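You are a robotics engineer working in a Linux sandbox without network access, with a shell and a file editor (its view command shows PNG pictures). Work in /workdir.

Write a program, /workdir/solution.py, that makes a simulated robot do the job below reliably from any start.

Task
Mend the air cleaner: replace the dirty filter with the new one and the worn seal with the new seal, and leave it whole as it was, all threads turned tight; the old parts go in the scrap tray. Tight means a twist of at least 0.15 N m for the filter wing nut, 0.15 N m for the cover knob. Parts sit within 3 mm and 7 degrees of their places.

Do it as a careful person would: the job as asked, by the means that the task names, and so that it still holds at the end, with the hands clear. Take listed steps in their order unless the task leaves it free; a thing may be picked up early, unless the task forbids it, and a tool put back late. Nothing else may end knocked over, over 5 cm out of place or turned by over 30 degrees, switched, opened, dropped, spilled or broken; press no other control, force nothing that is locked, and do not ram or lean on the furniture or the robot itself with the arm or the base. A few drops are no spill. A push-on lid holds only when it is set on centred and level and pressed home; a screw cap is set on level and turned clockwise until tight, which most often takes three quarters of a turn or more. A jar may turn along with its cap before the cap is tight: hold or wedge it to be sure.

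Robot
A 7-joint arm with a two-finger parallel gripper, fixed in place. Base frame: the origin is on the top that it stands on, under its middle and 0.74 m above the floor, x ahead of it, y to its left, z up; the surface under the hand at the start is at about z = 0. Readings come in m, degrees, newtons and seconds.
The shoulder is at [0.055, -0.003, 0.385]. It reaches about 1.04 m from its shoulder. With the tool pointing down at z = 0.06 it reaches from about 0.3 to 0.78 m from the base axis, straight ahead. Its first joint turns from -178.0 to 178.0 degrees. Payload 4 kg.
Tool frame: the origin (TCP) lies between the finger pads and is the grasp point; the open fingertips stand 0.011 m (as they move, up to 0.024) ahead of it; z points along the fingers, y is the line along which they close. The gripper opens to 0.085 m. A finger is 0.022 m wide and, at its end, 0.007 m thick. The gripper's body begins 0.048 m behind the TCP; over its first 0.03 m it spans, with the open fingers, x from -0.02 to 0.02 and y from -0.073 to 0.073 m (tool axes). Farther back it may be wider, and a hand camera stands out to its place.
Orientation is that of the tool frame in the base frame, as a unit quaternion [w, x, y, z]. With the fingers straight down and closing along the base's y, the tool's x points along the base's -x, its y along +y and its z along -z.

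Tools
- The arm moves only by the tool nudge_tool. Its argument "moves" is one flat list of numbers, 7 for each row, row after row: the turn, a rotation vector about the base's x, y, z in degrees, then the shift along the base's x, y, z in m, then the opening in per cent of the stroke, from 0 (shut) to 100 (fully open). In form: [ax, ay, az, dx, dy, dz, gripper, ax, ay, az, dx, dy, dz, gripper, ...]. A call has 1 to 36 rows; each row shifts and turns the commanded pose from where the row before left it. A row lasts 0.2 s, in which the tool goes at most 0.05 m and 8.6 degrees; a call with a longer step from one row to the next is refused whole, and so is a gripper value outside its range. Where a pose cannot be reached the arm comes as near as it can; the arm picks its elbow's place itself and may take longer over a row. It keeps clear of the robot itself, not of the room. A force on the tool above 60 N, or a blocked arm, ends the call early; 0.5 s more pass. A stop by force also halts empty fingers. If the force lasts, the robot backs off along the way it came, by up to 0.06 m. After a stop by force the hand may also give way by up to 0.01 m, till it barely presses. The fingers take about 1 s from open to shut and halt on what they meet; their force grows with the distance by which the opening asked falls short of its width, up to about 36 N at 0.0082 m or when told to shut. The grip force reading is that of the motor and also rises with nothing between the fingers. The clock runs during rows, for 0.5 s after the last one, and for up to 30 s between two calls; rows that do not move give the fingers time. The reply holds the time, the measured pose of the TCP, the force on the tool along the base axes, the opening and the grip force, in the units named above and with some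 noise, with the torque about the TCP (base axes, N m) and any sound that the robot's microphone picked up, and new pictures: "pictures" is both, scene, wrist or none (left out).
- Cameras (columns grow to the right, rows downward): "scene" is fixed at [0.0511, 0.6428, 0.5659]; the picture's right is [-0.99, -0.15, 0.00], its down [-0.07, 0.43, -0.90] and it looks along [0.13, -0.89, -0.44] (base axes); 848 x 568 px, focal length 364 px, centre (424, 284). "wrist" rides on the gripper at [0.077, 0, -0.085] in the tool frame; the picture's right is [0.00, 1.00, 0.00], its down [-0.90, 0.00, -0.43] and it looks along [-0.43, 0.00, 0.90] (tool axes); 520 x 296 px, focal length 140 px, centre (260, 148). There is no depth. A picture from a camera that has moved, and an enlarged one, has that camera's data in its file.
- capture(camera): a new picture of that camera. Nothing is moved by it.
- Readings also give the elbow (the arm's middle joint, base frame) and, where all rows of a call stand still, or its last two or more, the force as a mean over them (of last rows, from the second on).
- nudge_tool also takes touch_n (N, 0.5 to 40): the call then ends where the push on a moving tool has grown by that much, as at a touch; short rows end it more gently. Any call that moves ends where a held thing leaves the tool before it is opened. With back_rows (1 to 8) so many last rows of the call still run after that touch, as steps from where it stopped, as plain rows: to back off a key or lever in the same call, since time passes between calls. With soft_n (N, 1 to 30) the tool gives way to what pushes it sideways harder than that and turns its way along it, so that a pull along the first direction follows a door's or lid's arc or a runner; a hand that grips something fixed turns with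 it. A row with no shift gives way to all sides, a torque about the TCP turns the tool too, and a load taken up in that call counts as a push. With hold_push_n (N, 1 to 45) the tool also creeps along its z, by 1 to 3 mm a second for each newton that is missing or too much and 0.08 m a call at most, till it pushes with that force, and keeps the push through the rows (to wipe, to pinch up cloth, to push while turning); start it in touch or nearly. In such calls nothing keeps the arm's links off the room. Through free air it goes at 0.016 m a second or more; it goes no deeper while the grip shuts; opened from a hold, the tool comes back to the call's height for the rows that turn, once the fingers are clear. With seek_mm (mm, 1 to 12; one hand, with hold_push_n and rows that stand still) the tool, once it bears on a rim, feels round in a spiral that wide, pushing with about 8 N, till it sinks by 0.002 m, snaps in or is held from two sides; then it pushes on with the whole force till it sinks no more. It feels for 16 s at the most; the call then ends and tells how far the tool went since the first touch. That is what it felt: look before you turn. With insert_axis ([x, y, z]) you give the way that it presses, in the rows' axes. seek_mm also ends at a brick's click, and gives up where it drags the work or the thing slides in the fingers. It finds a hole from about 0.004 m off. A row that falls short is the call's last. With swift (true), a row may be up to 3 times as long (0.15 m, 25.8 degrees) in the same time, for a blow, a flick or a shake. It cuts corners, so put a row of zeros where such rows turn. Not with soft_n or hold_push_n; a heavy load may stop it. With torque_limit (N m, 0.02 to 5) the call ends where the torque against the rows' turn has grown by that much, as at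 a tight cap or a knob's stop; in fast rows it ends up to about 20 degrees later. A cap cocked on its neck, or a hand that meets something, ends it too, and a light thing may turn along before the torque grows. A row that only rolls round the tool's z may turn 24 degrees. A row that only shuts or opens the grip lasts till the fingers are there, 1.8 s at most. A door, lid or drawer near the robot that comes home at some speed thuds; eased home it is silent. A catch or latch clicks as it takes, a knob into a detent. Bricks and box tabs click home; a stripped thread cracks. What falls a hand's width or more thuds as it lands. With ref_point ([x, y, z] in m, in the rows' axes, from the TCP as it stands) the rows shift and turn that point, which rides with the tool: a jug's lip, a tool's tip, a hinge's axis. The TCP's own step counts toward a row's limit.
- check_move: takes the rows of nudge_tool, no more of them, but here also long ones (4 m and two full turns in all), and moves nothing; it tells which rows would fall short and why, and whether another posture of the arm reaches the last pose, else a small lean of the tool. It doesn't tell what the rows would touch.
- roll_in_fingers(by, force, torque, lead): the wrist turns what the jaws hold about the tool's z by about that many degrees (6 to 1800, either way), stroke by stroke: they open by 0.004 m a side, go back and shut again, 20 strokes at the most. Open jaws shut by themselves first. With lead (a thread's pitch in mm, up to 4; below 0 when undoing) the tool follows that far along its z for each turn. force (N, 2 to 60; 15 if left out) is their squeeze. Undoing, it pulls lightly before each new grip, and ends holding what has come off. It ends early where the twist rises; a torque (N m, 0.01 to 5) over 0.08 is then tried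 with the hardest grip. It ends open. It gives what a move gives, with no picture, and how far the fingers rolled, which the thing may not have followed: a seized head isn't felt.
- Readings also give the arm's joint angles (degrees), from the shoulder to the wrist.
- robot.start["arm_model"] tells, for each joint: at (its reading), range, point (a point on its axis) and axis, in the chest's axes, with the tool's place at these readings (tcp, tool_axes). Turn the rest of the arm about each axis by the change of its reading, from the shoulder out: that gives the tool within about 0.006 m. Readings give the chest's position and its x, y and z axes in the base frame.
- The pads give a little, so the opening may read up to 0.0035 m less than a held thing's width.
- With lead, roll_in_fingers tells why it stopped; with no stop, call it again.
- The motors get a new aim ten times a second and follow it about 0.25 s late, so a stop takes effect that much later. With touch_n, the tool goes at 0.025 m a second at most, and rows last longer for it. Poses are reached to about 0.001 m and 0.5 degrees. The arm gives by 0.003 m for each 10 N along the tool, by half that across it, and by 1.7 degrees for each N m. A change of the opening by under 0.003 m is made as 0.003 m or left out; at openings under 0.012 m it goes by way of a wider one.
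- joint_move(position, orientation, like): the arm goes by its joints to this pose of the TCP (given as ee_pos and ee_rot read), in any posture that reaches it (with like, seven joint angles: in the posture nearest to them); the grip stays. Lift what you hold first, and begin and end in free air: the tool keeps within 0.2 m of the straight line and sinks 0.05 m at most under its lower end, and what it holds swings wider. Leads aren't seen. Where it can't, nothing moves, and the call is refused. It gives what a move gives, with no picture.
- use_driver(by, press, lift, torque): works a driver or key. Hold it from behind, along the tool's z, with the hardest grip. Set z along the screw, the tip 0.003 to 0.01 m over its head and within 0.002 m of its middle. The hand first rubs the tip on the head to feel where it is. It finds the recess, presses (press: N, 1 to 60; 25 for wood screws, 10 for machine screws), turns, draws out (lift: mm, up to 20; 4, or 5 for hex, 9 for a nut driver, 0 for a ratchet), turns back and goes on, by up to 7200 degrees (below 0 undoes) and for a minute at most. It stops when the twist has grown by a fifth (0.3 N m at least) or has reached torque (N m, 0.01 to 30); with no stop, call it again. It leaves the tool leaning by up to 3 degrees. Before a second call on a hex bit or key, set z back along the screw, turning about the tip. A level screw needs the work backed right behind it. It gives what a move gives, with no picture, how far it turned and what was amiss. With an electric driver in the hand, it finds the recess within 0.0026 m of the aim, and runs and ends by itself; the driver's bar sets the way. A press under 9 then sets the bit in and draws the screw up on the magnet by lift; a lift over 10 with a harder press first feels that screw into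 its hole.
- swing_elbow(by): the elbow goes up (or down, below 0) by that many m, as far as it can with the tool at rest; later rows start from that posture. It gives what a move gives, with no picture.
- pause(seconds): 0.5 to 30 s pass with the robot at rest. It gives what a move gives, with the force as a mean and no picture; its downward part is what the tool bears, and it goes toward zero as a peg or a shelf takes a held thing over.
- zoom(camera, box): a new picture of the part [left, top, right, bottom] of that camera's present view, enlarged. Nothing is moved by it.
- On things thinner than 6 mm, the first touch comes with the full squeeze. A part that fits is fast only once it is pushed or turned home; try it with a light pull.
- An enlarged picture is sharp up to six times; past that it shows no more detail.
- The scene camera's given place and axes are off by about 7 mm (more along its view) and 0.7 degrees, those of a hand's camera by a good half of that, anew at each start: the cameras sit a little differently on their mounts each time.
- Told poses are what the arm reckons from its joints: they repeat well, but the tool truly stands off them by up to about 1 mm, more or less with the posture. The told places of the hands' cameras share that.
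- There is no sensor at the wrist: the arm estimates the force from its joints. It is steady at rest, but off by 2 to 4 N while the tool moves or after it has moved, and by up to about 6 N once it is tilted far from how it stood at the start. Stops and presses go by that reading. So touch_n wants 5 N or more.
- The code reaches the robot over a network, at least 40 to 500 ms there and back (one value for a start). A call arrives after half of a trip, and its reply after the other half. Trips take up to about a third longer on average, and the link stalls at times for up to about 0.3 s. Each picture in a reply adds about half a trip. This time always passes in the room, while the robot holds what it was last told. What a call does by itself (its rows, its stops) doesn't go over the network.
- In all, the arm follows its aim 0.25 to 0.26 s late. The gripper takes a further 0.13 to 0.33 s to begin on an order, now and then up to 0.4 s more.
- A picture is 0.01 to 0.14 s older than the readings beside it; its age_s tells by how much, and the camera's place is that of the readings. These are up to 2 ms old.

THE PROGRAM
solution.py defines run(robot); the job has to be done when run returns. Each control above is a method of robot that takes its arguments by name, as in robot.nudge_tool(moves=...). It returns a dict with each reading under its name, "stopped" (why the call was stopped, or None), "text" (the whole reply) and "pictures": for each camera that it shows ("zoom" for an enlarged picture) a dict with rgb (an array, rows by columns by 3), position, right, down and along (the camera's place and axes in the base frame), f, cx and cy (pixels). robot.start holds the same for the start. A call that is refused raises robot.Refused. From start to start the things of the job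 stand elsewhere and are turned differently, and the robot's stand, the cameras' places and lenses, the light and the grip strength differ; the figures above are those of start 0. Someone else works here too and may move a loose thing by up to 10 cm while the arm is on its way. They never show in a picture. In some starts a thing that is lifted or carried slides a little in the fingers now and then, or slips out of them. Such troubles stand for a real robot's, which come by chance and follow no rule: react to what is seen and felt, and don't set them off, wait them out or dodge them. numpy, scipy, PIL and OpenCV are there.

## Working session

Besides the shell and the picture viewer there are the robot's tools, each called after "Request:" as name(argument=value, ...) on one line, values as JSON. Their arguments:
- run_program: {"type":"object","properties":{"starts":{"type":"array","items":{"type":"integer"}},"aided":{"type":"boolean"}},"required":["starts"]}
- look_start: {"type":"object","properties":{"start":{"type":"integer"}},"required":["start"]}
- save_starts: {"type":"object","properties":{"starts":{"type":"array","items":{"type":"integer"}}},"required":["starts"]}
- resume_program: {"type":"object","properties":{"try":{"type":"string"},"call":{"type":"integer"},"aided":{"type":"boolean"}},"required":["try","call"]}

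Start 0 reads:
time: 0.0
ee_pos: [0.2675, -0.426, 0.2664]
ee_rot: [0.0, 0.0, 1.0, 0.0]
force: [0.0, 0.0, 0.0]
torque: [-0.01, 0.0, -0.01]
width: 0.0853
finger_force: 0.0
joint angles: [-60.5, 30.0, 5.6, 93.4, -3.3, 56.7, -112.9]
elbow: [0.1589, -0.1859, 0.7488]
chest position: [0.0, 0.0, 0.3847]
chest axes: [[1.0, 0.0, 0.0], [0.0, 1.0, 0.0], [0.0, 0.0, 1.0]]
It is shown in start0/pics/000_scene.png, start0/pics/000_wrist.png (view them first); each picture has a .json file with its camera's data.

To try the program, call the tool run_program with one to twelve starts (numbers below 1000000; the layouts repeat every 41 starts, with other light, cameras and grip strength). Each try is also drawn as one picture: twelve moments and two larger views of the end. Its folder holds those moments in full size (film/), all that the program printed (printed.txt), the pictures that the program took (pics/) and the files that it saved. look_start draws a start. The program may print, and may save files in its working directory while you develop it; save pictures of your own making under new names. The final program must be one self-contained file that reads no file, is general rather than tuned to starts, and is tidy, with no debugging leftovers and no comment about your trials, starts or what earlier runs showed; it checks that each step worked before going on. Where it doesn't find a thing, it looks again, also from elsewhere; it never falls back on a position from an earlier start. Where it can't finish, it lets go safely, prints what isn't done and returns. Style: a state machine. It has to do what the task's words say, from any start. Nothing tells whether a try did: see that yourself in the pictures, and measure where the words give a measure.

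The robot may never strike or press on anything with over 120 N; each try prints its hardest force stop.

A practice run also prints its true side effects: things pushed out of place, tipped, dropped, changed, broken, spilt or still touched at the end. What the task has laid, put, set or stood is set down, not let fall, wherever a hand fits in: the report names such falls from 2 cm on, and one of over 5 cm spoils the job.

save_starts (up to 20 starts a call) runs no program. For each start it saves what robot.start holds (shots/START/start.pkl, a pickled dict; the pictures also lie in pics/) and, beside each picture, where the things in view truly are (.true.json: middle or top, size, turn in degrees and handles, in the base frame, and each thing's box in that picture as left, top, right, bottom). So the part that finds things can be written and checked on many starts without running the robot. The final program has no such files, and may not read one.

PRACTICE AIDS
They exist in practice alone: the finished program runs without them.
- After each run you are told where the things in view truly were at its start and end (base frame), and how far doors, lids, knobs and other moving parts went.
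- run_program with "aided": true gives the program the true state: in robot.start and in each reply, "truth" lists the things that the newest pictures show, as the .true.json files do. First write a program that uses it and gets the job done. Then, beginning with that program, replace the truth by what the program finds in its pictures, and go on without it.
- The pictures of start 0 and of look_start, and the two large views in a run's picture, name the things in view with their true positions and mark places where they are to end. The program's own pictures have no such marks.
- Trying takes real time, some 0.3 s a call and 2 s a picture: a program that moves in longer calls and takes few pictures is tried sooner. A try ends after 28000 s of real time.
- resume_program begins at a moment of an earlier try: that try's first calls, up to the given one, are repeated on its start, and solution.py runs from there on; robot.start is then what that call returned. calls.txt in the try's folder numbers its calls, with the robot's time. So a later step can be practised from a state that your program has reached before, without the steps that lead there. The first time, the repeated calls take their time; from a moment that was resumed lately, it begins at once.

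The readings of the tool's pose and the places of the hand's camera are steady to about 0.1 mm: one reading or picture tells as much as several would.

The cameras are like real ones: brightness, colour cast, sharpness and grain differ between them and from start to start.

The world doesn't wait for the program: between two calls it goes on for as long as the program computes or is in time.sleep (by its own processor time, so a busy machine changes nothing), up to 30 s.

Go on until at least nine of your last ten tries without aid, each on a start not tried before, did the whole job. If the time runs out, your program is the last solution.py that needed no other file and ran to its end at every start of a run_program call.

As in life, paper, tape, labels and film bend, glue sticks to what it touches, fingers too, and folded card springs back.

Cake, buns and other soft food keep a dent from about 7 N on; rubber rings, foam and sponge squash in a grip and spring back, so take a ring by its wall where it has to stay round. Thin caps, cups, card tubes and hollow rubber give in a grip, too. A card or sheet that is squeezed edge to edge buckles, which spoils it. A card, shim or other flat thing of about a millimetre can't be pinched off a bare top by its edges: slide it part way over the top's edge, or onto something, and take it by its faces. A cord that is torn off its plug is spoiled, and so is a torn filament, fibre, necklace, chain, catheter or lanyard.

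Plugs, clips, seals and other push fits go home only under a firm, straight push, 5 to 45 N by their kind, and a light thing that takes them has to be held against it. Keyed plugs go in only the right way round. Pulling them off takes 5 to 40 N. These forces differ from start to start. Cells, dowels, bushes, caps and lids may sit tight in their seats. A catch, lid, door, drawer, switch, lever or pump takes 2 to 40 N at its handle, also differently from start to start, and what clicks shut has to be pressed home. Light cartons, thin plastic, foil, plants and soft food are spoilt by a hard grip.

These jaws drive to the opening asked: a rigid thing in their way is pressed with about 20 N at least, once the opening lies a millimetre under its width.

```bash
cd /workdir; ls -laR . | head -50; cat start0/pics/*.json; nproc; python3 -c "import cv2, scipy, numpy; print(cv2.__version__, scipy.__version__, numpy.__version__)"
```

```text
.:
total 16
drwxr-xr-x  4 agent agent 4096 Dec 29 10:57 .
drwxr-xr-x 22 root  root  4096 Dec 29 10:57 ..
drwxr-xr-x  2 agent agent 4096 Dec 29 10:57 pics
drwxr-xr-x  3 agent agent 4096 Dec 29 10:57 start0

./pics:
total 8
drwxr-xr-x 2 agent agent 4096 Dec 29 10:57 .
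drwxr-xr-x 4 agent agent 4096 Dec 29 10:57 ..

./start0:
total 12
drwxr-xr-x 3 agent agent 4096 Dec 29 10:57 .
drwxr-xr-x 4 agent agent 4096 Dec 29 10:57 ..
drwxr-xr-x 2 agent agent 4096 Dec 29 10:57 pics

./start0/pics:
total 1048
drwxr-xr-x 2 agent agent   4096 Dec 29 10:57 .
drwxr-xr-x 3 agent agent   4096 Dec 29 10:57 ..
-rw-r--r-- 1 agent agent    196 Jan  1  1970 000_scene.json
-rw-r--r-- 1 agent agent 815266 Jan  1  1970 000_scene.png
-rw-r--r-- 1 agent agent    198 Jan  1  1970 000_wrist.json
-rw-r--r-- 1 agent agent 236866 Jan  1  1970 000_wrist.png
{"position": [0.0511, 0.6428, 0.5659], "right": [-0.9888, -0.149, 0.0], "down": [-0.0652, 0.4327, -0.8992], "along": [0.134, -0.8892, -0.4375], "f": 364.4, "cx": 424.0, "cy": 284.0, "age_s": 0.09}{"position": [0.1899, -0.4265, 0.3511], "right": [-0.0005, 1.0, -0.0021], "down": [0.9028, 0.0013, 0.4301], "along": [0.4301, -0.0016, -0.9028], "f": 139.6, "cx": 260.0, "cy": 148.0, "age_s": 0.075}2
4.12.0 1.16.1 2.3.5
```

View /workdir/start0/pics/000_scene.png

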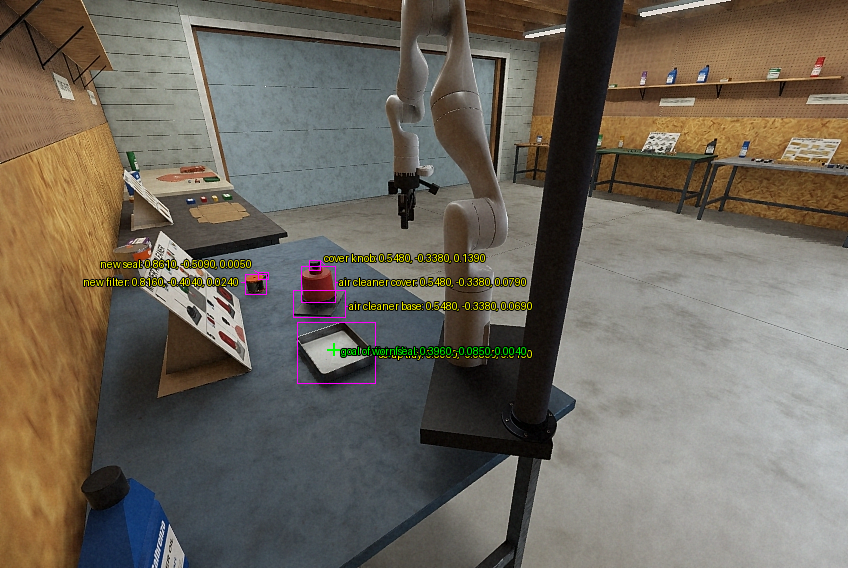

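View /workdir/start0/pics/000_wrist.png

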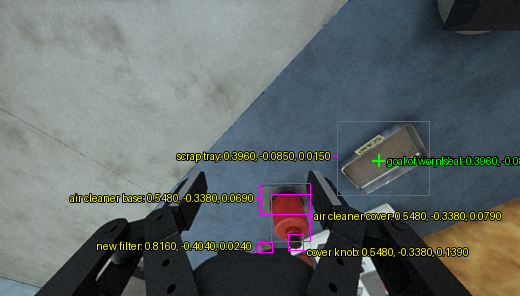

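Request:
save_starts(starts=[0,1,2,3,4,5,6,7,8,9,10,11,12,13,14,15,16,17,18,19])

```text
shots/0: start.pkl, pics/000_scene.true.json, pics/000_wrist.true.json
shots/1: start.pkl, pics/000_scene.true.json, pics/000_wrist.true.json
shots/2: start.pkl, pics/000_scene.true.json, pics/000_wrist.true.json
shots/3: start.pkl, pics/000_scene.true.json, pics/000_wrist.true.json
shots/4: start.pkl, pics/000_scene.true.json, pics/000_wrist.true.json
shots/5: start.pkl, pics/000_scene.true.json, pics/000_wrist.true.json
shots/6: start.pkl, pics/000_scene.true.json, pics/000_wrist.true.json
shots/7: start.pkl, pics/000_scene.true.json, pics/000_wrist.true.json
shots/8: start.pkl, pics/000_scene.true.json, pics/000_wrist.true.json
shots/9: start.pkl, pics/000_scene.true.json, pics/000_wrist.true.json
shots/10: start.pkl, pics/000_scene.true.json, pics/000_wrist.true.json
shots/11: start.pkl, pics/000_scene.true.json, pics/000_wrist.true.json
shots/12: start.pkl, pics/000_scene.true.json, pics/000_wrist.true.json
shots/13: start.pkl, pics/000_scene.true.json, pics/000_wrist.true.json
shots/14: start.pkl, pics/000_scene.true.json, pics/000_wrist.true.json
shots/15: start.pkl, pics/000_scene.true.json, pics/000_wrist.true.json
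shots/16: start.pkl, pics/000_scene.true.json, pics/000_wrist.true.json
shots/17: start.pkl, pics/000_scene.true.json, pics/000_wrist.true.json
shots/18: start.pkl, pics/000_scene.true.json, pics/000_wrist.true.json
shots/19: start.pkl, pics/000_scene.true.json, pics/000_wrist.true.json
```

Request:
save_starts(starts=[20,21,22,23,24,25,26,27,28,29,30,31,32,33,34,35,36,37,38,39])

```text
shots/20: start.pkl, pics/000_scene.true.json, pics/000_wrist.true.json
shots/21: start.pkl, pics/000_scene.true.json, pics/000_wrist.true.json
shots/22: start.pkl, pics/000_scene.true.json, pics/000_wrist.true.json
shots/23: start.pkl, pics/000_scene.true.json, pics/000_wrist.true.json
shots/24: start.pkl, pics/000_scene.true.json, pics/000_wrist.true.json
shots/25: start.pkl, pics/000_scene.true.json, pics/000_wrist.true.json
shots/26: start.pkl, pics/000_scene.true.json, pics/000_wrist.true.json
shots/27: start.pkl, pics/000_scene.true.json, pics/000_wrist.true.json
shots/28: start.pkl, pics/000_scene.true.json, pics/000_wrist.true.json
shots/29: start.pkl, pics/000_scene.true.json, pics/000_wrist.true.json
shots/30: start.pkl, pics/000_scene.true.json, pics/000_wrist.true.json
shots/31: start.pkl, pics/000_scene.true.json, pics/000_wrist.true.json
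shots/32: start.pkl, pics/000_scene.true.json, pics/000_wrist.true.json
shots/33: start.pkl, pics/000_scene.true.json, pics/000_wrist.true.json
shots/34: start.pkl, pics/000_scene.true.json, pics/000_wrist.true.json
shots/35: start.pkl, pics/000_scene.true.json, pics/000_wrist.true.json
shots/36: start.pkl, pics/000_scene.true.json, pics/000_wrist.true.json
shots/37: start.pkl, pics/000_scene.true.json, pics/000_wrist.true.json
shots/38: start.pkl, pics/000_scene.true.json, pics/000_wrist.true.json
shots/39: start.pkl, pics/000_scene.true.json, pics/000_wrist.true.json
```

```bash
cd /workdir; ls -R shots/0; cat shots/0/pics/000_scene.true.json; echo; python3 -c "
import pickle
s=pickle.load(open('shots/0/start.pkl','rb'))
for k,v in s.items():
    if k=='pictures':
        for c,p in v.items(): print(c,{a:(b if a!='rgb' else b.shape) for a,b in p.items()})
    else: print(k,':',v)
"
```

```text
shots/0:
pics
start.pkl

shots/0/pics:
000_scene.json
000_scene.png
000_scene.true.json
000_wrist.json
000_wrist.png
000_wrist.true.json
{"time_s": 0.0, "things": [{"name": "air cleaner base", "centre": [0.548, -0.338, 0.069], "size": [0.16, 0.12, 0.137], "yaw": -85.0, "tilt": 0, "foot_top_z": [0.0, 0.137], "box": [293, 290, 345, 317]}, {"name": "new seal", "centre": [0.861, -0.509, 0.005], "size": [0.046, 0.046, 0.01], "yaw": -123.0, "tilt": 0, "foot_top_z": [0.0, 0.01], "box": [258, 272, 268, 279]}, {"name": "new filter", "centre": [0.816, -0.404, 0.024], "size": [0.058, 0.058, 0.048], "yaw": -158.0, "tilt": 0, "foot_top_z": [0.0, 0.048], "box": [245, 274, 266, 294]}, {"name": "air cleaner cover", "centre": [0.548, -0.338, 0.079], "size": [0.099, 0.099, 0.098], "yaw": -85.0, "tilt": 0, "foot_top_z": [0.03, 0.128], "box": [301, 266, 335, 302]}, {"name": "cover knob", "centre":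 [0.548, -0.338, 0.139], "size": [0.03, 0.03, 0.023], "yaw": -85.0, "tilt": 0, "foot_top_z": [0.128, 0.151], "box": [309, 260, 320, 270]}, {"name": "scrap tray", "top": [0.396, -0.085, 0.004], "size": [0.17, 0.12], "yaw": -45.0}, {"name": "scrap tray", "centre": [0.396, -0.085, 0.015], "size": [0.19, 0.14, 0.03], "yaw": -45.0, "tilt": 0, "foot_top_z": [0.0, 0.03], "box": [297, 322, 375, 383]}]}
stopped : None
text : time: 0.0
ee_pos: [0.2675, -0.426, 0.2664]
ee_rot: [0.0, 0.0, 1.0, 0.0]
force: [0.0, 0.0, 0.0]
torque: [-0.01, 0.0, -0.01]
width: 0.0853
finger_force: 0.0
joint angles: [-60.5, 30.0, 5.6, 93.4, -3.3, 56.7, -112.9]
elbow: [0.1589, -0.1859, 0.7488]
chest position: [0.0, 0.0, 0.3847]
chest axes: [[1.0, 0.0, 0.0], [0.0, 1.0, 0.0], [0.0, 0.0, 1.0]]
time : 0.0
ee_pos : [0.2675, -0.426, 0.2664]
ee_rot : [0.0, 0.0, 1.0, 0.0]
force : [0.0, 0.0, 0.0]
torque : [-0.01, 0.0, -0.01]
width : 0.0853
finger_force : 0.0
joint angles : [-60.5, 30.0, 5.6, 93.4, -3.3, 56.7, -112.9]
elbow : [0.1589, -0.1859, 0.7488]
chest position : [0.0, 0.0, 0.3847]
chest axes : [[1.0, 0.0, 0.0], [0.0, 1.0, 0.0], [0.0, 0.0, 1.0]]
scene {'position': array([0.0511, 0.6428, 0.5659]), 'right': array([-0.9888, -0.149 ,  0.    ]), 'down': array([-0.0652,  0.4327, -0.8992]), 'along': array([ 0.134 , -0.8892, -0.4375]), 'f': 364.4, 'cx': 424.0, 'cy': 284.0, 'age_s': 0.09, 'rgb': (568, 848, 3)}
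wrist {'position': array([ 0.1899, -0.4265,  0.3511]), 'right': array([-5.0e-04,  1.0e+00, -2.1e-03]), 'down': array([0.9028, 0.0013, 0.4301]), 'along': array([ 0.4301, -0.0016, -0.9028]), 'f': 139.6, 'cx': 260.0, 'cy': 148.0, 'age_s': 0.075, 'rgb': (296, 520, 3)}
arm_model : {'at': [-60.49, 30.05, 5.57, 93.35, -3.32, 56.75, -112.87], 'range': [[-175.0, 175.0], [-126.0, 126.0], [-175.0, 175.0], [2.0, 145.0], [-175.0, 175.0], [-117.0, 117.0], [-175.0, 175.0]], 'point': [[0.06, 0.0, -0.1283], [0.0553, -0.0026, 0.0], [0.1017, -0.0975, 0.1821], [0.1593, -0.1865, 0.3639], [0.2329, -0.3444, 0.2494], [0.2674, -0.426, 0.1913], [0.2676, -0.426, 0.0239]], 'axis': [[0.0, 0.0, 1.0], [0.8702, 0.4926, 0.0], [-0.2467, 0.4357, -0.8656], [0.9075, 0.4172, -0.0486], [-0.3249, 0.7707, 0.5481], [0.9214, 0.3885, -0.0001], [0.0, 0.0003, 1.0]], 'slides': [False, False, False, False, False, False, False], 'tcp': [0.2676, -0.426, -0.1182], 'tool_axes': [[-1.0, 0.0002, 0.0], [0.0002, 1.0, -0.0003], [0.0, -0.0003, -1.0]]}
```

```bash
cd /workdir; python3 -c "
import pickle,json,numpy as np
for i in range(40):
    s=pickle.load(open(f'shots/{i}/start.pkl','rb'))
    T={}
    for c in ['scene','wrist']:
        for t in json.load(open(f'shots/{i}/pics/000_{c}.true.json'))['things']:
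            if 'centre' in t: T[t['name']]=t
    p=s['pictures']['scene']; w=s['pictures']['wrist']
    print(i,'ee',s['ee_pos'],s['ee_rot'],'cam',p['position'],p['f'],p['rgb'].shape,w['f'],w['rgb'].shape, 'sh',s['arm_model']['point'][0], s['chest position'])
    for n,t in T.items(): print('    ',n,t['centre'],t['size'],t['yaw'],t['foot_top_z'])
" > layouts.txt; head -150 layouts.txt
```

```text
0 ee [0.2675, -0.426, 0.2664] [0.0, 0.0, 1.0, 0.0] cam [0.0511 0.6428 0.5659] 364.4 (568, 848, 3) 139.6 (296, 520, 3) sh [0.06, 0.0, -0.1283] [0.0, 0.0, 0.3847]
     air cleaner base [0.548, -0.338, 0.069] [0.16, 0.12, 0.137] -85.0 [0.0, 0.137]
     new seal [0.861, -0.509, 0.005] [0.046, 0.046, 0.01] -123.0 [0.0, 0.01]
     new filter [0.816, -0.404, 0.024] [0.058, 0.058, 0.048] -158.0 [0.0, 0.048]
     air cleaner cover [0.548, -0.338, 0.079] [0.099, 0.099, 0.098] -85.0 [0.03, 0.128]
     cover knob [0.548, -0.338, 0.139] [0.03, 0.03, 0.023] -85.0 [0.128, 0.151]
     scrap tray [0.396, -0.085, 0.015] [0.19, 0.14, 0.03] -45.0 [0.0, 0.03]
1 ee [0.4965, -0.221, 0.324] [0.0, 0.0, 1.0, 0.0] cam [ 0.0509 -0.6461  0.7224] 388.7 (568, 848, 3) 139.6 (296, 520, 3) sh [0.06, 0.0, -0.1283] [0.0001, 0.0002, 0.3848]
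     air cleaner base [0.221, -0.435, 0.069] [0.16, 0.12, 0.137] -58.0 [0.0, 0.137]
     new seal [0.338, -0.714, 0.005] [0.046, 0.046, 0.01] -31.0 [0.0, 0.01]
     new filter [0.206, -0.607, 0.024] [0.058, 0.058, 0.048] -58.0 [0.0, 0.048]
     air cleaner cover [0.221, -0.435, 0.079] [0.099, 0.099, 0.098] -58.0 [0.03, 0.128]
     cover knob [0.221, -0.435, 0.139] [0.03, 0.03, 0.023] -58.0 [0.128, 0.151]
     air cleaner leaflet [0.5, -0.52, 0.133] [0.42, 0.193, 0.265] -94.0 [0.0, 0.265]
     scrap tray [0.22, -0.19, 0.015] [0.19, 0.14, 0.03] -90.0 [0.0, 0.03]
2 ee [0.2855, -0.3606, 0.3556] [0.0, 0.0, 1.0, 0.0] cam [ 0.402  -0.4958  0.7227] 375.6 (568, 848, 3) 139.6 (296, 520, 3) sh [0.06, 0.0, -0.1283] [0.0002, -0.0001, 0.3847]
     air cleaner base [0.502, -0.225, 0.069] [0.16, 0.12, 0.137] -67.0 [0.0, 0.137]
     new seal [0.677, -0.317, 0.005] [0.046, 0.046, 0.01] -108.0 [0.0, 0.01]
     new filter [0.561, -0.43, 0.024] [0.058, 0.058, 0.048] -93.0 [0.0, 0.048]
     air cleaner cover [0.502, -0.225, 0.079] [0.099, 0.099, 0.098] -67.0 [0.03, 0.128]
     cover knob [0.502, -0.225, 0.139] [0.03, 0.03, 0.023] -67.0 [0.128, 0.151]
3 ee [-0.1781, 0.424, 0.3103] [0.0, 0.0, 1.0, 0.0] cam [0.0477 0.6456 0.5631] 284.2 (568, 848, 3) 139.6 (296, 520, 3) sh [0.06, 0.0, -0.1283] [-0.0002, 0.0001, 0.3847]
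     air cleaner base [0.133, 0.45, 0.069] [0.16, 0.12, 0.137] 68.0 [0.0, 0.137]
     new seal [0.262, 0.546, 0.005] [0.046, 0.046, 0.01] 151.0 [0.0, 0.01]
     new filter [0.367, 0.345, 0.024] [0.058, 0.058, 0.048] -76.0 [0.0, 0.048]
     air cleaner cover [0.133, 0.45, 0.079] [0.099, 0.099, 0.098] 68.0 [0.03, 0.128]
     cover knob [0.133, 0.45, 0.139] [0.03, 0.03, 0.023] 68.0 [0.128, 0.151]
     scrap tray [0.014, 0.255, 0.015] [0.19, 0.14, 0.03] 45.0 [0.0, 0.03]
     air cleaner leaflet [0.062, 0.709, 0.133] [0.42, 0.193, 0.265] 35.0 [0.0, 0.265]
     oil bottle [-0.534, 0.272, 0.109] [0.1, 0.058, 0.218] 33.0 [0.0, 0.218]
4 ee [0.1483, -0.4349, 0.3296] [0.0, 0.0, 1.0, 0.0] cam [0.0549 0.4945 0.5659] 316.3 (568, 848, 3) 139.6 (296, 520, 3) sh [0.06, 0.0, -0.1283] [-0.0001, 0.0001, 0.3849]
     air cleaner base [0.444, -0.382, 0.069] [0.16, 0.12, 0.137] -59.0 [0.0, 0.137]
     new seal [0.772, -0.266, 0.005] [0.046, 0.046, 0.01] -94.0 [0.0, 0.01]
     new filter [0.681, -0.307, 0.024] [0.058, 0.058, 0.048] -34.0 [0.0, 0.048]
     air cleaner cover [0.444, -0.382, 0.079] [0.099, 0.099, 0.098] -59.0 [0.03, 0.128]
     cover knob [0.444, -0.382, 0.139] [0.03, 0.03, 0.023] -59.0 [0.128, 0.151]
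5 ee [0.5094, -0.1403, 0.3244] [0.0, -0.001, 1.0, 0.001] cam [ 0.2208 -0.6439  0.564 ] 295.5 (568, 848, 3) 139.6 (296, 520, 3) sh [0.06, 0.0, -0.1283] [0.0, -0.0, 0.3847]
     air cleaner base [0.544, -0.29, 0.069] [0.16, 0.12, 0.137] -39.0 [0.0, 0.137]
     new seal [0.444, -0.429, 0.005] [0.046, 0.046, 0.01] -160.0 [0.0, 0.01]
     new filter [0.585, -0.565, 0.024] [0.058, 0.058, 0.048] 162.0 [0.0, 0.048]
     air cleaner cover [0.544, -0.29, 0.079] [0.099, 0.099, 0.098] -39.0 [0.03, 0.128]
     cover knob [0.544, -0.29, 0.139] [0.03, 0.03, 0.023] -39.0 [0.128, 0.151]
     air cleaner leaflet [0.718, -0.111, 0.133] [0.42, 0.193, 0.265] -65.0 [0.0, 0.265]
     scrap tray [0.361, -0.12, 0.015] [0.19, 0.14, 0.03] -45.0 [0.0, 0.03]
6 ee [0.1781, -0.4284, 0.3011] [0.0, 0.0, 1.0, 0.0] cam [0.0507 0.4928 0.5659] 352.3 (568, 848, 3) 139.6 (296, 520, 3) sh [0.06, 0.0, -0.1283] [-0.0001, -0.0002, 0.3847]
     air cleaner base [0.464, -0.322, 0.069] [0.16, 0.12, 0.137] -28.0 [0.0, 0.137]
     new seal [0.86, -0.451, 0.005] [0.046, 0.046, 0.01] -123.0 [0.0, 0.01]
     new filter [0.639, -0.482, 0.024] [0.058, 0.058, 0.048] -158.0 [0.0, 0.048]
     air cleaner cover [0.464, -0.322, 0.079] [0.099, 0.099, 0.098] -28.0 [0.03, 0.128]
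     cover knob [0.464, -0.322, 0.139] [0.03, 0.03, 0.023] -28.0 [0.128, 0.151]
7 ee [0.3651, -0.3423, 0.3271] [0.0, 0.0, 1.0, 0.0] cam [0.0534 0.494  0.7252] 343.6 (568, 848, 3) 139.6 (296, 520, 3) sh [0.06, 0.0, -0.1283] [0.0, -0.0, 0.3849]
     air cleaner base [0.382, -0.326, 0.069] [0.16, 0.12, 0.137] 30.0 [0.0, 0.137]
     new seal [0.744, -0.432, 0.005] [0.046, 0.046, 0.01] -164.0 [0.0, 0.01]
     new filter [0.664, -0.375, 0.024] [0.058, 0.058, 0.048] -146.0 [0.0, 0.048]
     air cleaner cover [0.382, -0.326, 0.079] [0.099, 0.099, 0.098] 30.0 [0.03, 0.128]
     cover knob [0.382, -0.326, 0.139] [0.03, 0.03, 0.023] 30.0 [0.128, 0.151]
     scrap tray [0.396, -0.085, 0.015] [0.19, 0.14, 0.03] -45.0 [0.0, 0.03]
8 ee [0.1275, 0.4117, 0.2805] [0.0, 0.001, 1.0, 0.001] cam [0.3984 0.6464 0.5624] 284.2 (568, 848, 3) 139.6 (296, 520, 3) sh [0.06, 0.0, -0.1283] [-0.0, -0.0, 0.3847]
     air cleaner base [0.238, 0.59, 0.069] [0.16, 0.12, 0.137] -81.0 [0.0, 0.137]
     new seal [0.287, 0.262, 0.005] [0.046, 0.046, 0.01] -171.0 [0.0, 0.01]
     new filter [0.101, 0.433, 0.024] [0.058, 0.058, 0.048] -140.0 [0.0, 0.048]
     air cleaner cover [0.238, 0.59, 0.079] [0.099, 0.099, 0.098] -81.0 [0.03, 0.128]
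     cover knob [0.238, 0.59, 0.139] [0.03, 0.03, 0.023] -81.0 [0.128, 0.151]
     air cleaner leaflet [0.484, 0.207, 0.133] [0.42, 0.193, 0.265] -134.0 [0.0, 0.265]
9 ee [0.3835, 0.3847, 0.3437] [0.0, 0.0, 1.0, 0.0] cam [ 0.4036 -0.6433  0.5666] 379.9 (568, 848, 3) 139.6 (296, 520, 3) sh [0.06, 0.0, -0.1283] [-0.0, 0.0001, 0.3848]
     air cleaner base [0.459, 0.238, 0.069] [0.16, 0.12, 0.137] -87.0 [0.0, 0.137]
     new seal [0.643, 0.224, 0.005] [0.046, 0.046, 0.01] 54.0 [0.0, 0.01]
     new filter [0.791, 0.313, 0.024] [0.058, 0.058, 0.048] -162.0 [0.0, 0.048]
     air cleaner cover [0.459, 0.238, 0.079] [0.099, 0.099, 0.098] -87.0 [0.03, 0.128]
     cover knob [0.459, 0.238, 0.139] [0.03, 0.03, 0.023] -87.0 [0.128, 0.151]
     air cleaner leaflet [0.418, 0.505, 0.133] [0.42, 0.193, 0.265] -19.0 [0.0, 0.265]
     scrap tray [0.19, 0.22, 0.015] [0.19, 0.14, 0.03] 0.0 [0.0, 0.03]
10 ee [0.5359, 0.095, 0.3575] [0.002, -0.001, 1.0, 0.0] cam [ 0.2221 -0.4953  0.7231] 383.1 (568, 848, 3) 139.6 (296, 520, 3) sh [0.06, 0.0, -0.1283] [-0.0, -0.0001, 0.3847]
     air cleaner base [0.562, -0.238, 0.069] [0.16, 0.12, 0.137] -8.0 [0.0, 0.137]
     new seal [0.65, -0.402, 0.005] [0.046, 0.046, 0.01] 178.0 [0.0, 0.01]
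     new filter [0.603, -0.53, 0.024] [0.058, 0.058, 0.048] 92.0 [0.0, 0.048]
     air cleaner cover [0.562, -0.238, 0.079] [0.099, 0.099, 0.098] -8.0 [0.03, 0.128]
     cover knob [0.562, -0.238, 0.139] [0.03, 0.03, 0.023] -8.0 [0.128, 0.151]
     air cleaner leaflet [0.69, -0.014, 0.133] [0.42, 0.193, 0.265] -42.0 [0.0, 0.265]
     scrap tray [0.325, -0.085, 0.015] [0.19, 0.14, 0.03] -45.0 [0.0, 0.03]
11 ee [0.2826, -0.4307, 0.2881] [0.001, 0.002, 1.0, 0.001] cam [0.2229 0.4927 0.5673] 352.0 (568, 848, 3) 139.6 (296, 520, 3) sh [0.06, 0.0, -0.1283] [-0.0002, -0.0001, 0.3849]
     air cleaner base [0.595, -0.208, 0.069] [0.16, 0.12, 0.137] -41.0 [0.0, 0.137]
     new seal [0.799, -0.355, 0.005] [0.046, 0.046, 0.01] -29.0 [0.0, 0.01]
     new filter [0.483, -0.373, 0.024] [0.058, 0.058, 0.048] 40.0 [0.0, 0.048]
     air cleaner cover [0.595, -0.208, 0.079] [0.099, 0.099, 0.098] -41.0 [0.03, 0.128]
     cover knob [0.595, -0.208, 0.139] [0.03, 0.03, 0.023] -41.0 [0.128, 0.151]
12 ee [0.2438, -0.3813, 0.3148] [0.0, 0.0, 1.0, 0.0] cam [0.0501 0.644  0.7239] 409.9 (568, 848, 3) 139.6 (296, 520, 3) sh [0.06, 0.0, -0.1283] [0.0001, -0.0001, 0.3849]
     air cleaner base [0.517, -0.158, 0.069] [0.16, 0.12, 0.137] -13.0 [0.0, 0.137]
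     new seal [0.805, -0.316, 0.005] [0.046, 0.046, 0.01] 143.0 [0.0, 0.01]
     new filter [0.678, -0.287, 0.024] [0.058, 0.058, 0.048] -162.0 [0.0, 0.048]
     air cleaner cover [0.517, -0.158, 0.079] [0.099, 0.099, 0.098] -13.0 [0.03, 0.128]
     cover knob [0.517, -0.158, 0.139] [0.03, 0.03, 0.023] -13.0 [0.128, 0.151]
13 ee [0.3607, -0.2563, 0.3296] [0.0, -0.001, 1.0, 0.001] cam [0.2233 0.4933 0.5661] 375.3 (568, 848, 3) 139.6 (296, 520, 3) sh [0.06, 0.0, -0.1283] [0.0001, -0.0002, 0.3849]
     air cleaner base [0.481, -0.261, 0.069] [0.16, 0.12, 0.137] -44.0 [0.0, 0.137]
     new seal [0.758, -0.559, 0.005] [0.046, 0.046, 0.01] -173.0 [0.0, 0.01]
     new filter [0.663, -0.318, 0.024] [0.058, 0.058, 0.048] 69.0 [0.0, 0.048]
     air cleaner cover [0.481, -0.261, 0.079] [0.099, 0.099, 0.098] -44.0 [0.03, 0.128]
     cover knob [0.481, -0.261, 0.139] [0.03, 0.03, 0.023] -44.0 [0.128, 0.151]
     scrap tray [0.361, -0.05, 0.015] [0.19, 0.14, 0.03] -45.0 [0.0, 0.03]
14 ee [0.3218, 0.2981, 0.2975] [0.0, -0.001, 1.0, 0.0] cam [0.3987 0.4985 0.7215] 426.1 (568, 848, 3) 139.6 (296, 520, 3) sh [0.06, 0.0, -0.1283] [0.0, -0.0001, 0.3847]
     air cleaner base [0.208, 0.575, 0.069] [0.16, 0.12, 0.137] -73.0 [0.0, 0.137]
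     new seal [0.18, 0.264, 0.005] [0.046, 0.046, 0.01] 163.0 [0.0, 0.01]
     new filter [0.321, 0.394, 0.024] [0.058, 0.058, 0.048] -129.0 [0.0, 0.048]
     air cleaner cover [0.208, 0.575, 0.079] [0.099, 0.099, 0.098] -73.0 [0.03, 0.128]
     cover knob [0.208, 0.575, 0.139] [0.03, 0.03, 0.023] -73.0 [0.128, 0.151]
     air cleaner leaflet [0.571, 0.59, 0.133] [0.42, 0.193, 0.265] -95.0 [0.0, 0.265]
15 ee [0.2567, 0.3684, 0.3214] [0.0, 0.0, 1.0, 0.0] cam [ 0.2182 -0.6422  0.5679] 344.1 (568, 848, 3) 139.6 (296, 520, 3) sh [0.06, 0.0, -0.1283] [-0.0, -0.0002, 0.3847]
     air cleaner base [0.461, 0.2, 0.069] [0.16, 0.12, 0.137] -7.0 [0.0, 0.137]
     new seal [0.737, 0.039, 0.005] [0.046, 0.046, 0.01] 6.0 [0.0, 0.01]
     new filter [0.705, 0.166, 0.024] [0.058, 0.058, 0.048] -125.0 [0.0, 0.048]
     air cleaner cover [0.461, 0.2, 0.079] [0.099, 0.099, 0.098] -7.0 [0.03, 0.128]
     cover knob [0.461, 0.2, 0.139] [0.03, 0.03, 0.023] -7.0 [0.128, 0.151]
     air cleaner leaflet [0.382, 0.487, 0.133] [0.42, 0.193, 0.265] -18.0 [0.0, 0.265]
     scrap tray [0.19, 0.22, 0.015] [0.19, 0.14, 0.03] 0.0 [0.0, 0.03]
16 ee [0.2067, 0.5029, 0.2609] [0.0, 0.0, 1.0, 0.001] cam [ 0.3989 -0.642   0.5688] 337.6 (568, 848, 3) 139.6 (296, 520, 3) sh [0.06, 0.0, -0.1283] [-0.0002, 0.0002, 0.385]
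     air cleaner base [0.461, 0.258, 0.069] [0.16, 0.12, 0.137] 82.0 [0.0, 0.137]
     new seal [0.611, 0.116, 0.005] [0.046, 0.046, 0.01] 134.0 [0.0, 0.01]
     new filter [0.638, 0.317, 0.024] [0.058, 0.058, 0.048] -2.0 [0.0, 0.048]
     air cleaner cover [0.461, 0.258, 0.079] [0.099, 0.099, 0.098] 82.0 [0.03, 0.128]
     cover knob [0.461, 0.258, 0.139] [0.03, 0.03, 0.023] 82.0 [0.128, 0.151]
     air cleaner leaflet [0.502, 0.512, 0.133] [0.42, 0.193, 0.265] 1.0 [0.0, 0.265]
     scrap tray [0.19, 0.22, 0.015] [0.19, 0.14, 0.03] 0.0 [0.0, 0.03]
     oil bottle [-0.185, 0.62, 0.109] [0.1, 0.058, 0.218] -12.0 [0.0, 0.218]
17 ee [0.0492, -0.4977, 0.2884] [0.0, 0.0, 1.0, -0.001] cam [ 0.3952 -0.6481  0.5632] 387.6 (568, 848, 3) 139.6 (296, 520, 3) sh [0.06, 0.0, -0.1283] [0.0001, -0.0, 0.3847]
     air cleaner base [0.169, -0.408, 0.069] [0.16, 0.12, 0.137] -100.0 [0.0, 0.137]
     new seal [0.025, -0.493, 0.005] [0.046, 0.046, 0.01] -121.0 [0.0, 0.01]
     new filter [0.213, -0.709, 0.024] [0.058, 0.058, 0.048] -43.0 [0.0, 0.048]
     air cleaner cover [0.169, -0.408, 0.079] [0.099, 0.099, 0.098] -100.0 [0.03, 0.128]
     cover knob [0.169, -0.408, 0.139] [0.03, 0.03, 0.023] -100.0 [0.128, 0.151]
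     air cleaner leaflet [0.442, -0.483, 0.133] [0.42, 0.193, 0.265] -86.0 [0.0, 0.265]
18 ee [0.4601, 0.0063, 0.3502] [0.001, 0.001, 1.0, 0.0] cam [ 0.2253 -0.4977  0.7237] 375.3 (568, 848, 3) 139.6 (296, 520, 3) sh [0.06, 0.0, -0.1283] [-0.0001, -0.0001, 0.3847]
     air cleaner base [0.567, -0.257, 0.069] [0.16, 0.12, 0.137] -95.0 [0.0, 0.137]
     new seal [0.712, -0.591, 0.005] [0.046, 0.046, 0.01] 127.0 [0.0, 0.01]
     new filter [0.826, -0.41, 0.024] [0.058, 0.058, 0.048] 40.0 [0.0, 0.048]
     air cleaner cover [0.567, -0.257, 0.079] [0.099, 0.099, 0.098] -95.0 [0.03, 0.128]
     cover knob [0.567, -0.257, 0.139] [0.03, 0.03, 0.023] -95.0 [0.128, 0.151]
     scrap tray [0.396, -0.085, 0.015] [0.19, 0.14, 0.03] -45.0 [0.0, 0.03]
     air cleaner leaflet [0.714, 0.018, 0.133] [0.42, 0.193, 0.265] -61.0 [0.0, 0.265]
19 ee [0.3583, -0.2555, 0.3274] [0.0, 0.0, 1.0, 0.0] cam [0.0546 0.4972 0.7234] 420.7 (568, 848, 3) 139.6 (296, 520, 3) sh [0.06, 0.0, -0.1283] [-0.0, 0.0001, 0.3847]
     air cleaner base [0.463, -0.324, 0.069] [0.16, 0.12, 0.137] -93.0 [0.0, 0.137]
     new seal [0.448, -0.537, 0.005] [0.046, 0.046, 0.01] 76.0 [0.0, 0.01]
     new filter [0.621, -0.421, 0.024] [0.058, 0.058, 0.048] -177.0 [0.0, 0.048]
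     air cleaner cover [0.463, -0.324, 0.079] [0.099, 0.099, 0.098] -93.0 [0.03, 0.128]
     cover knob [0.463, -0.324, 0.139] [0.03, 0.03, 0.023] -93.0 [0.128, 0.151]
     scrap tray [0.29, -0.12, 0.015] [0.19, 0.14, 0.03] -45.0 [0.0, 0.03]
     air cleaner leaflet [0.642, -0.075, 0.133] [0.42, 0.193, 0.265] -59.0 [0.0, 0.265]
20 ee [0.3285, -0.3768, 0.2994] [0.0, 0.0, 1.0, 0.0] cam [0.056  0.4967 0.7251] 391.2 (568, 848, 3) 139.6 (296, 520, 3) sh [0.06, 0.0, -0.1283] [0.0001, -0.0, 0.3848]
     air cleaner base [0.402, -0.295, 0.069] [0.16, 0.12, 0.137] -92.0 [0.0, 0.137]
     new seal [0.774, -0.412, 0.005] [0.046, 0.046, 0.01] 120.0 [0.0, 0.01]
     new filter [0.87, -0.32, 0.024] [0.058, 0.058, 0.048] -113.0 [0.0, 0.048]
```

```bash
cd /workdir; mkdir -p view; python3 -c "
import pickle,json,numpy as np,cv2
for g in range(0,40,6):
    ims=[]
    for i in range(g,g+6):
        if i>=40: ims.append(np.zeros_like(ims[0])); continue
        s=pickle.load(open(f'shots/{i}/start.pkl','rb'))
        im=s['pictures']['scene']['rgb'][...,::-1].copy()
        im=cv2.resize(im,(848,568))
        cv2.putText(im,str(i),(10,30),0,1,(0,255,255),2)
        ims.append(im)
    cv2.imwrite(f'view/sc{g}.jpg',np.vstack([np.hstack(ims[k:k+2]) for k in (0,2,4)]))
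"
```

```text
(no output)
```

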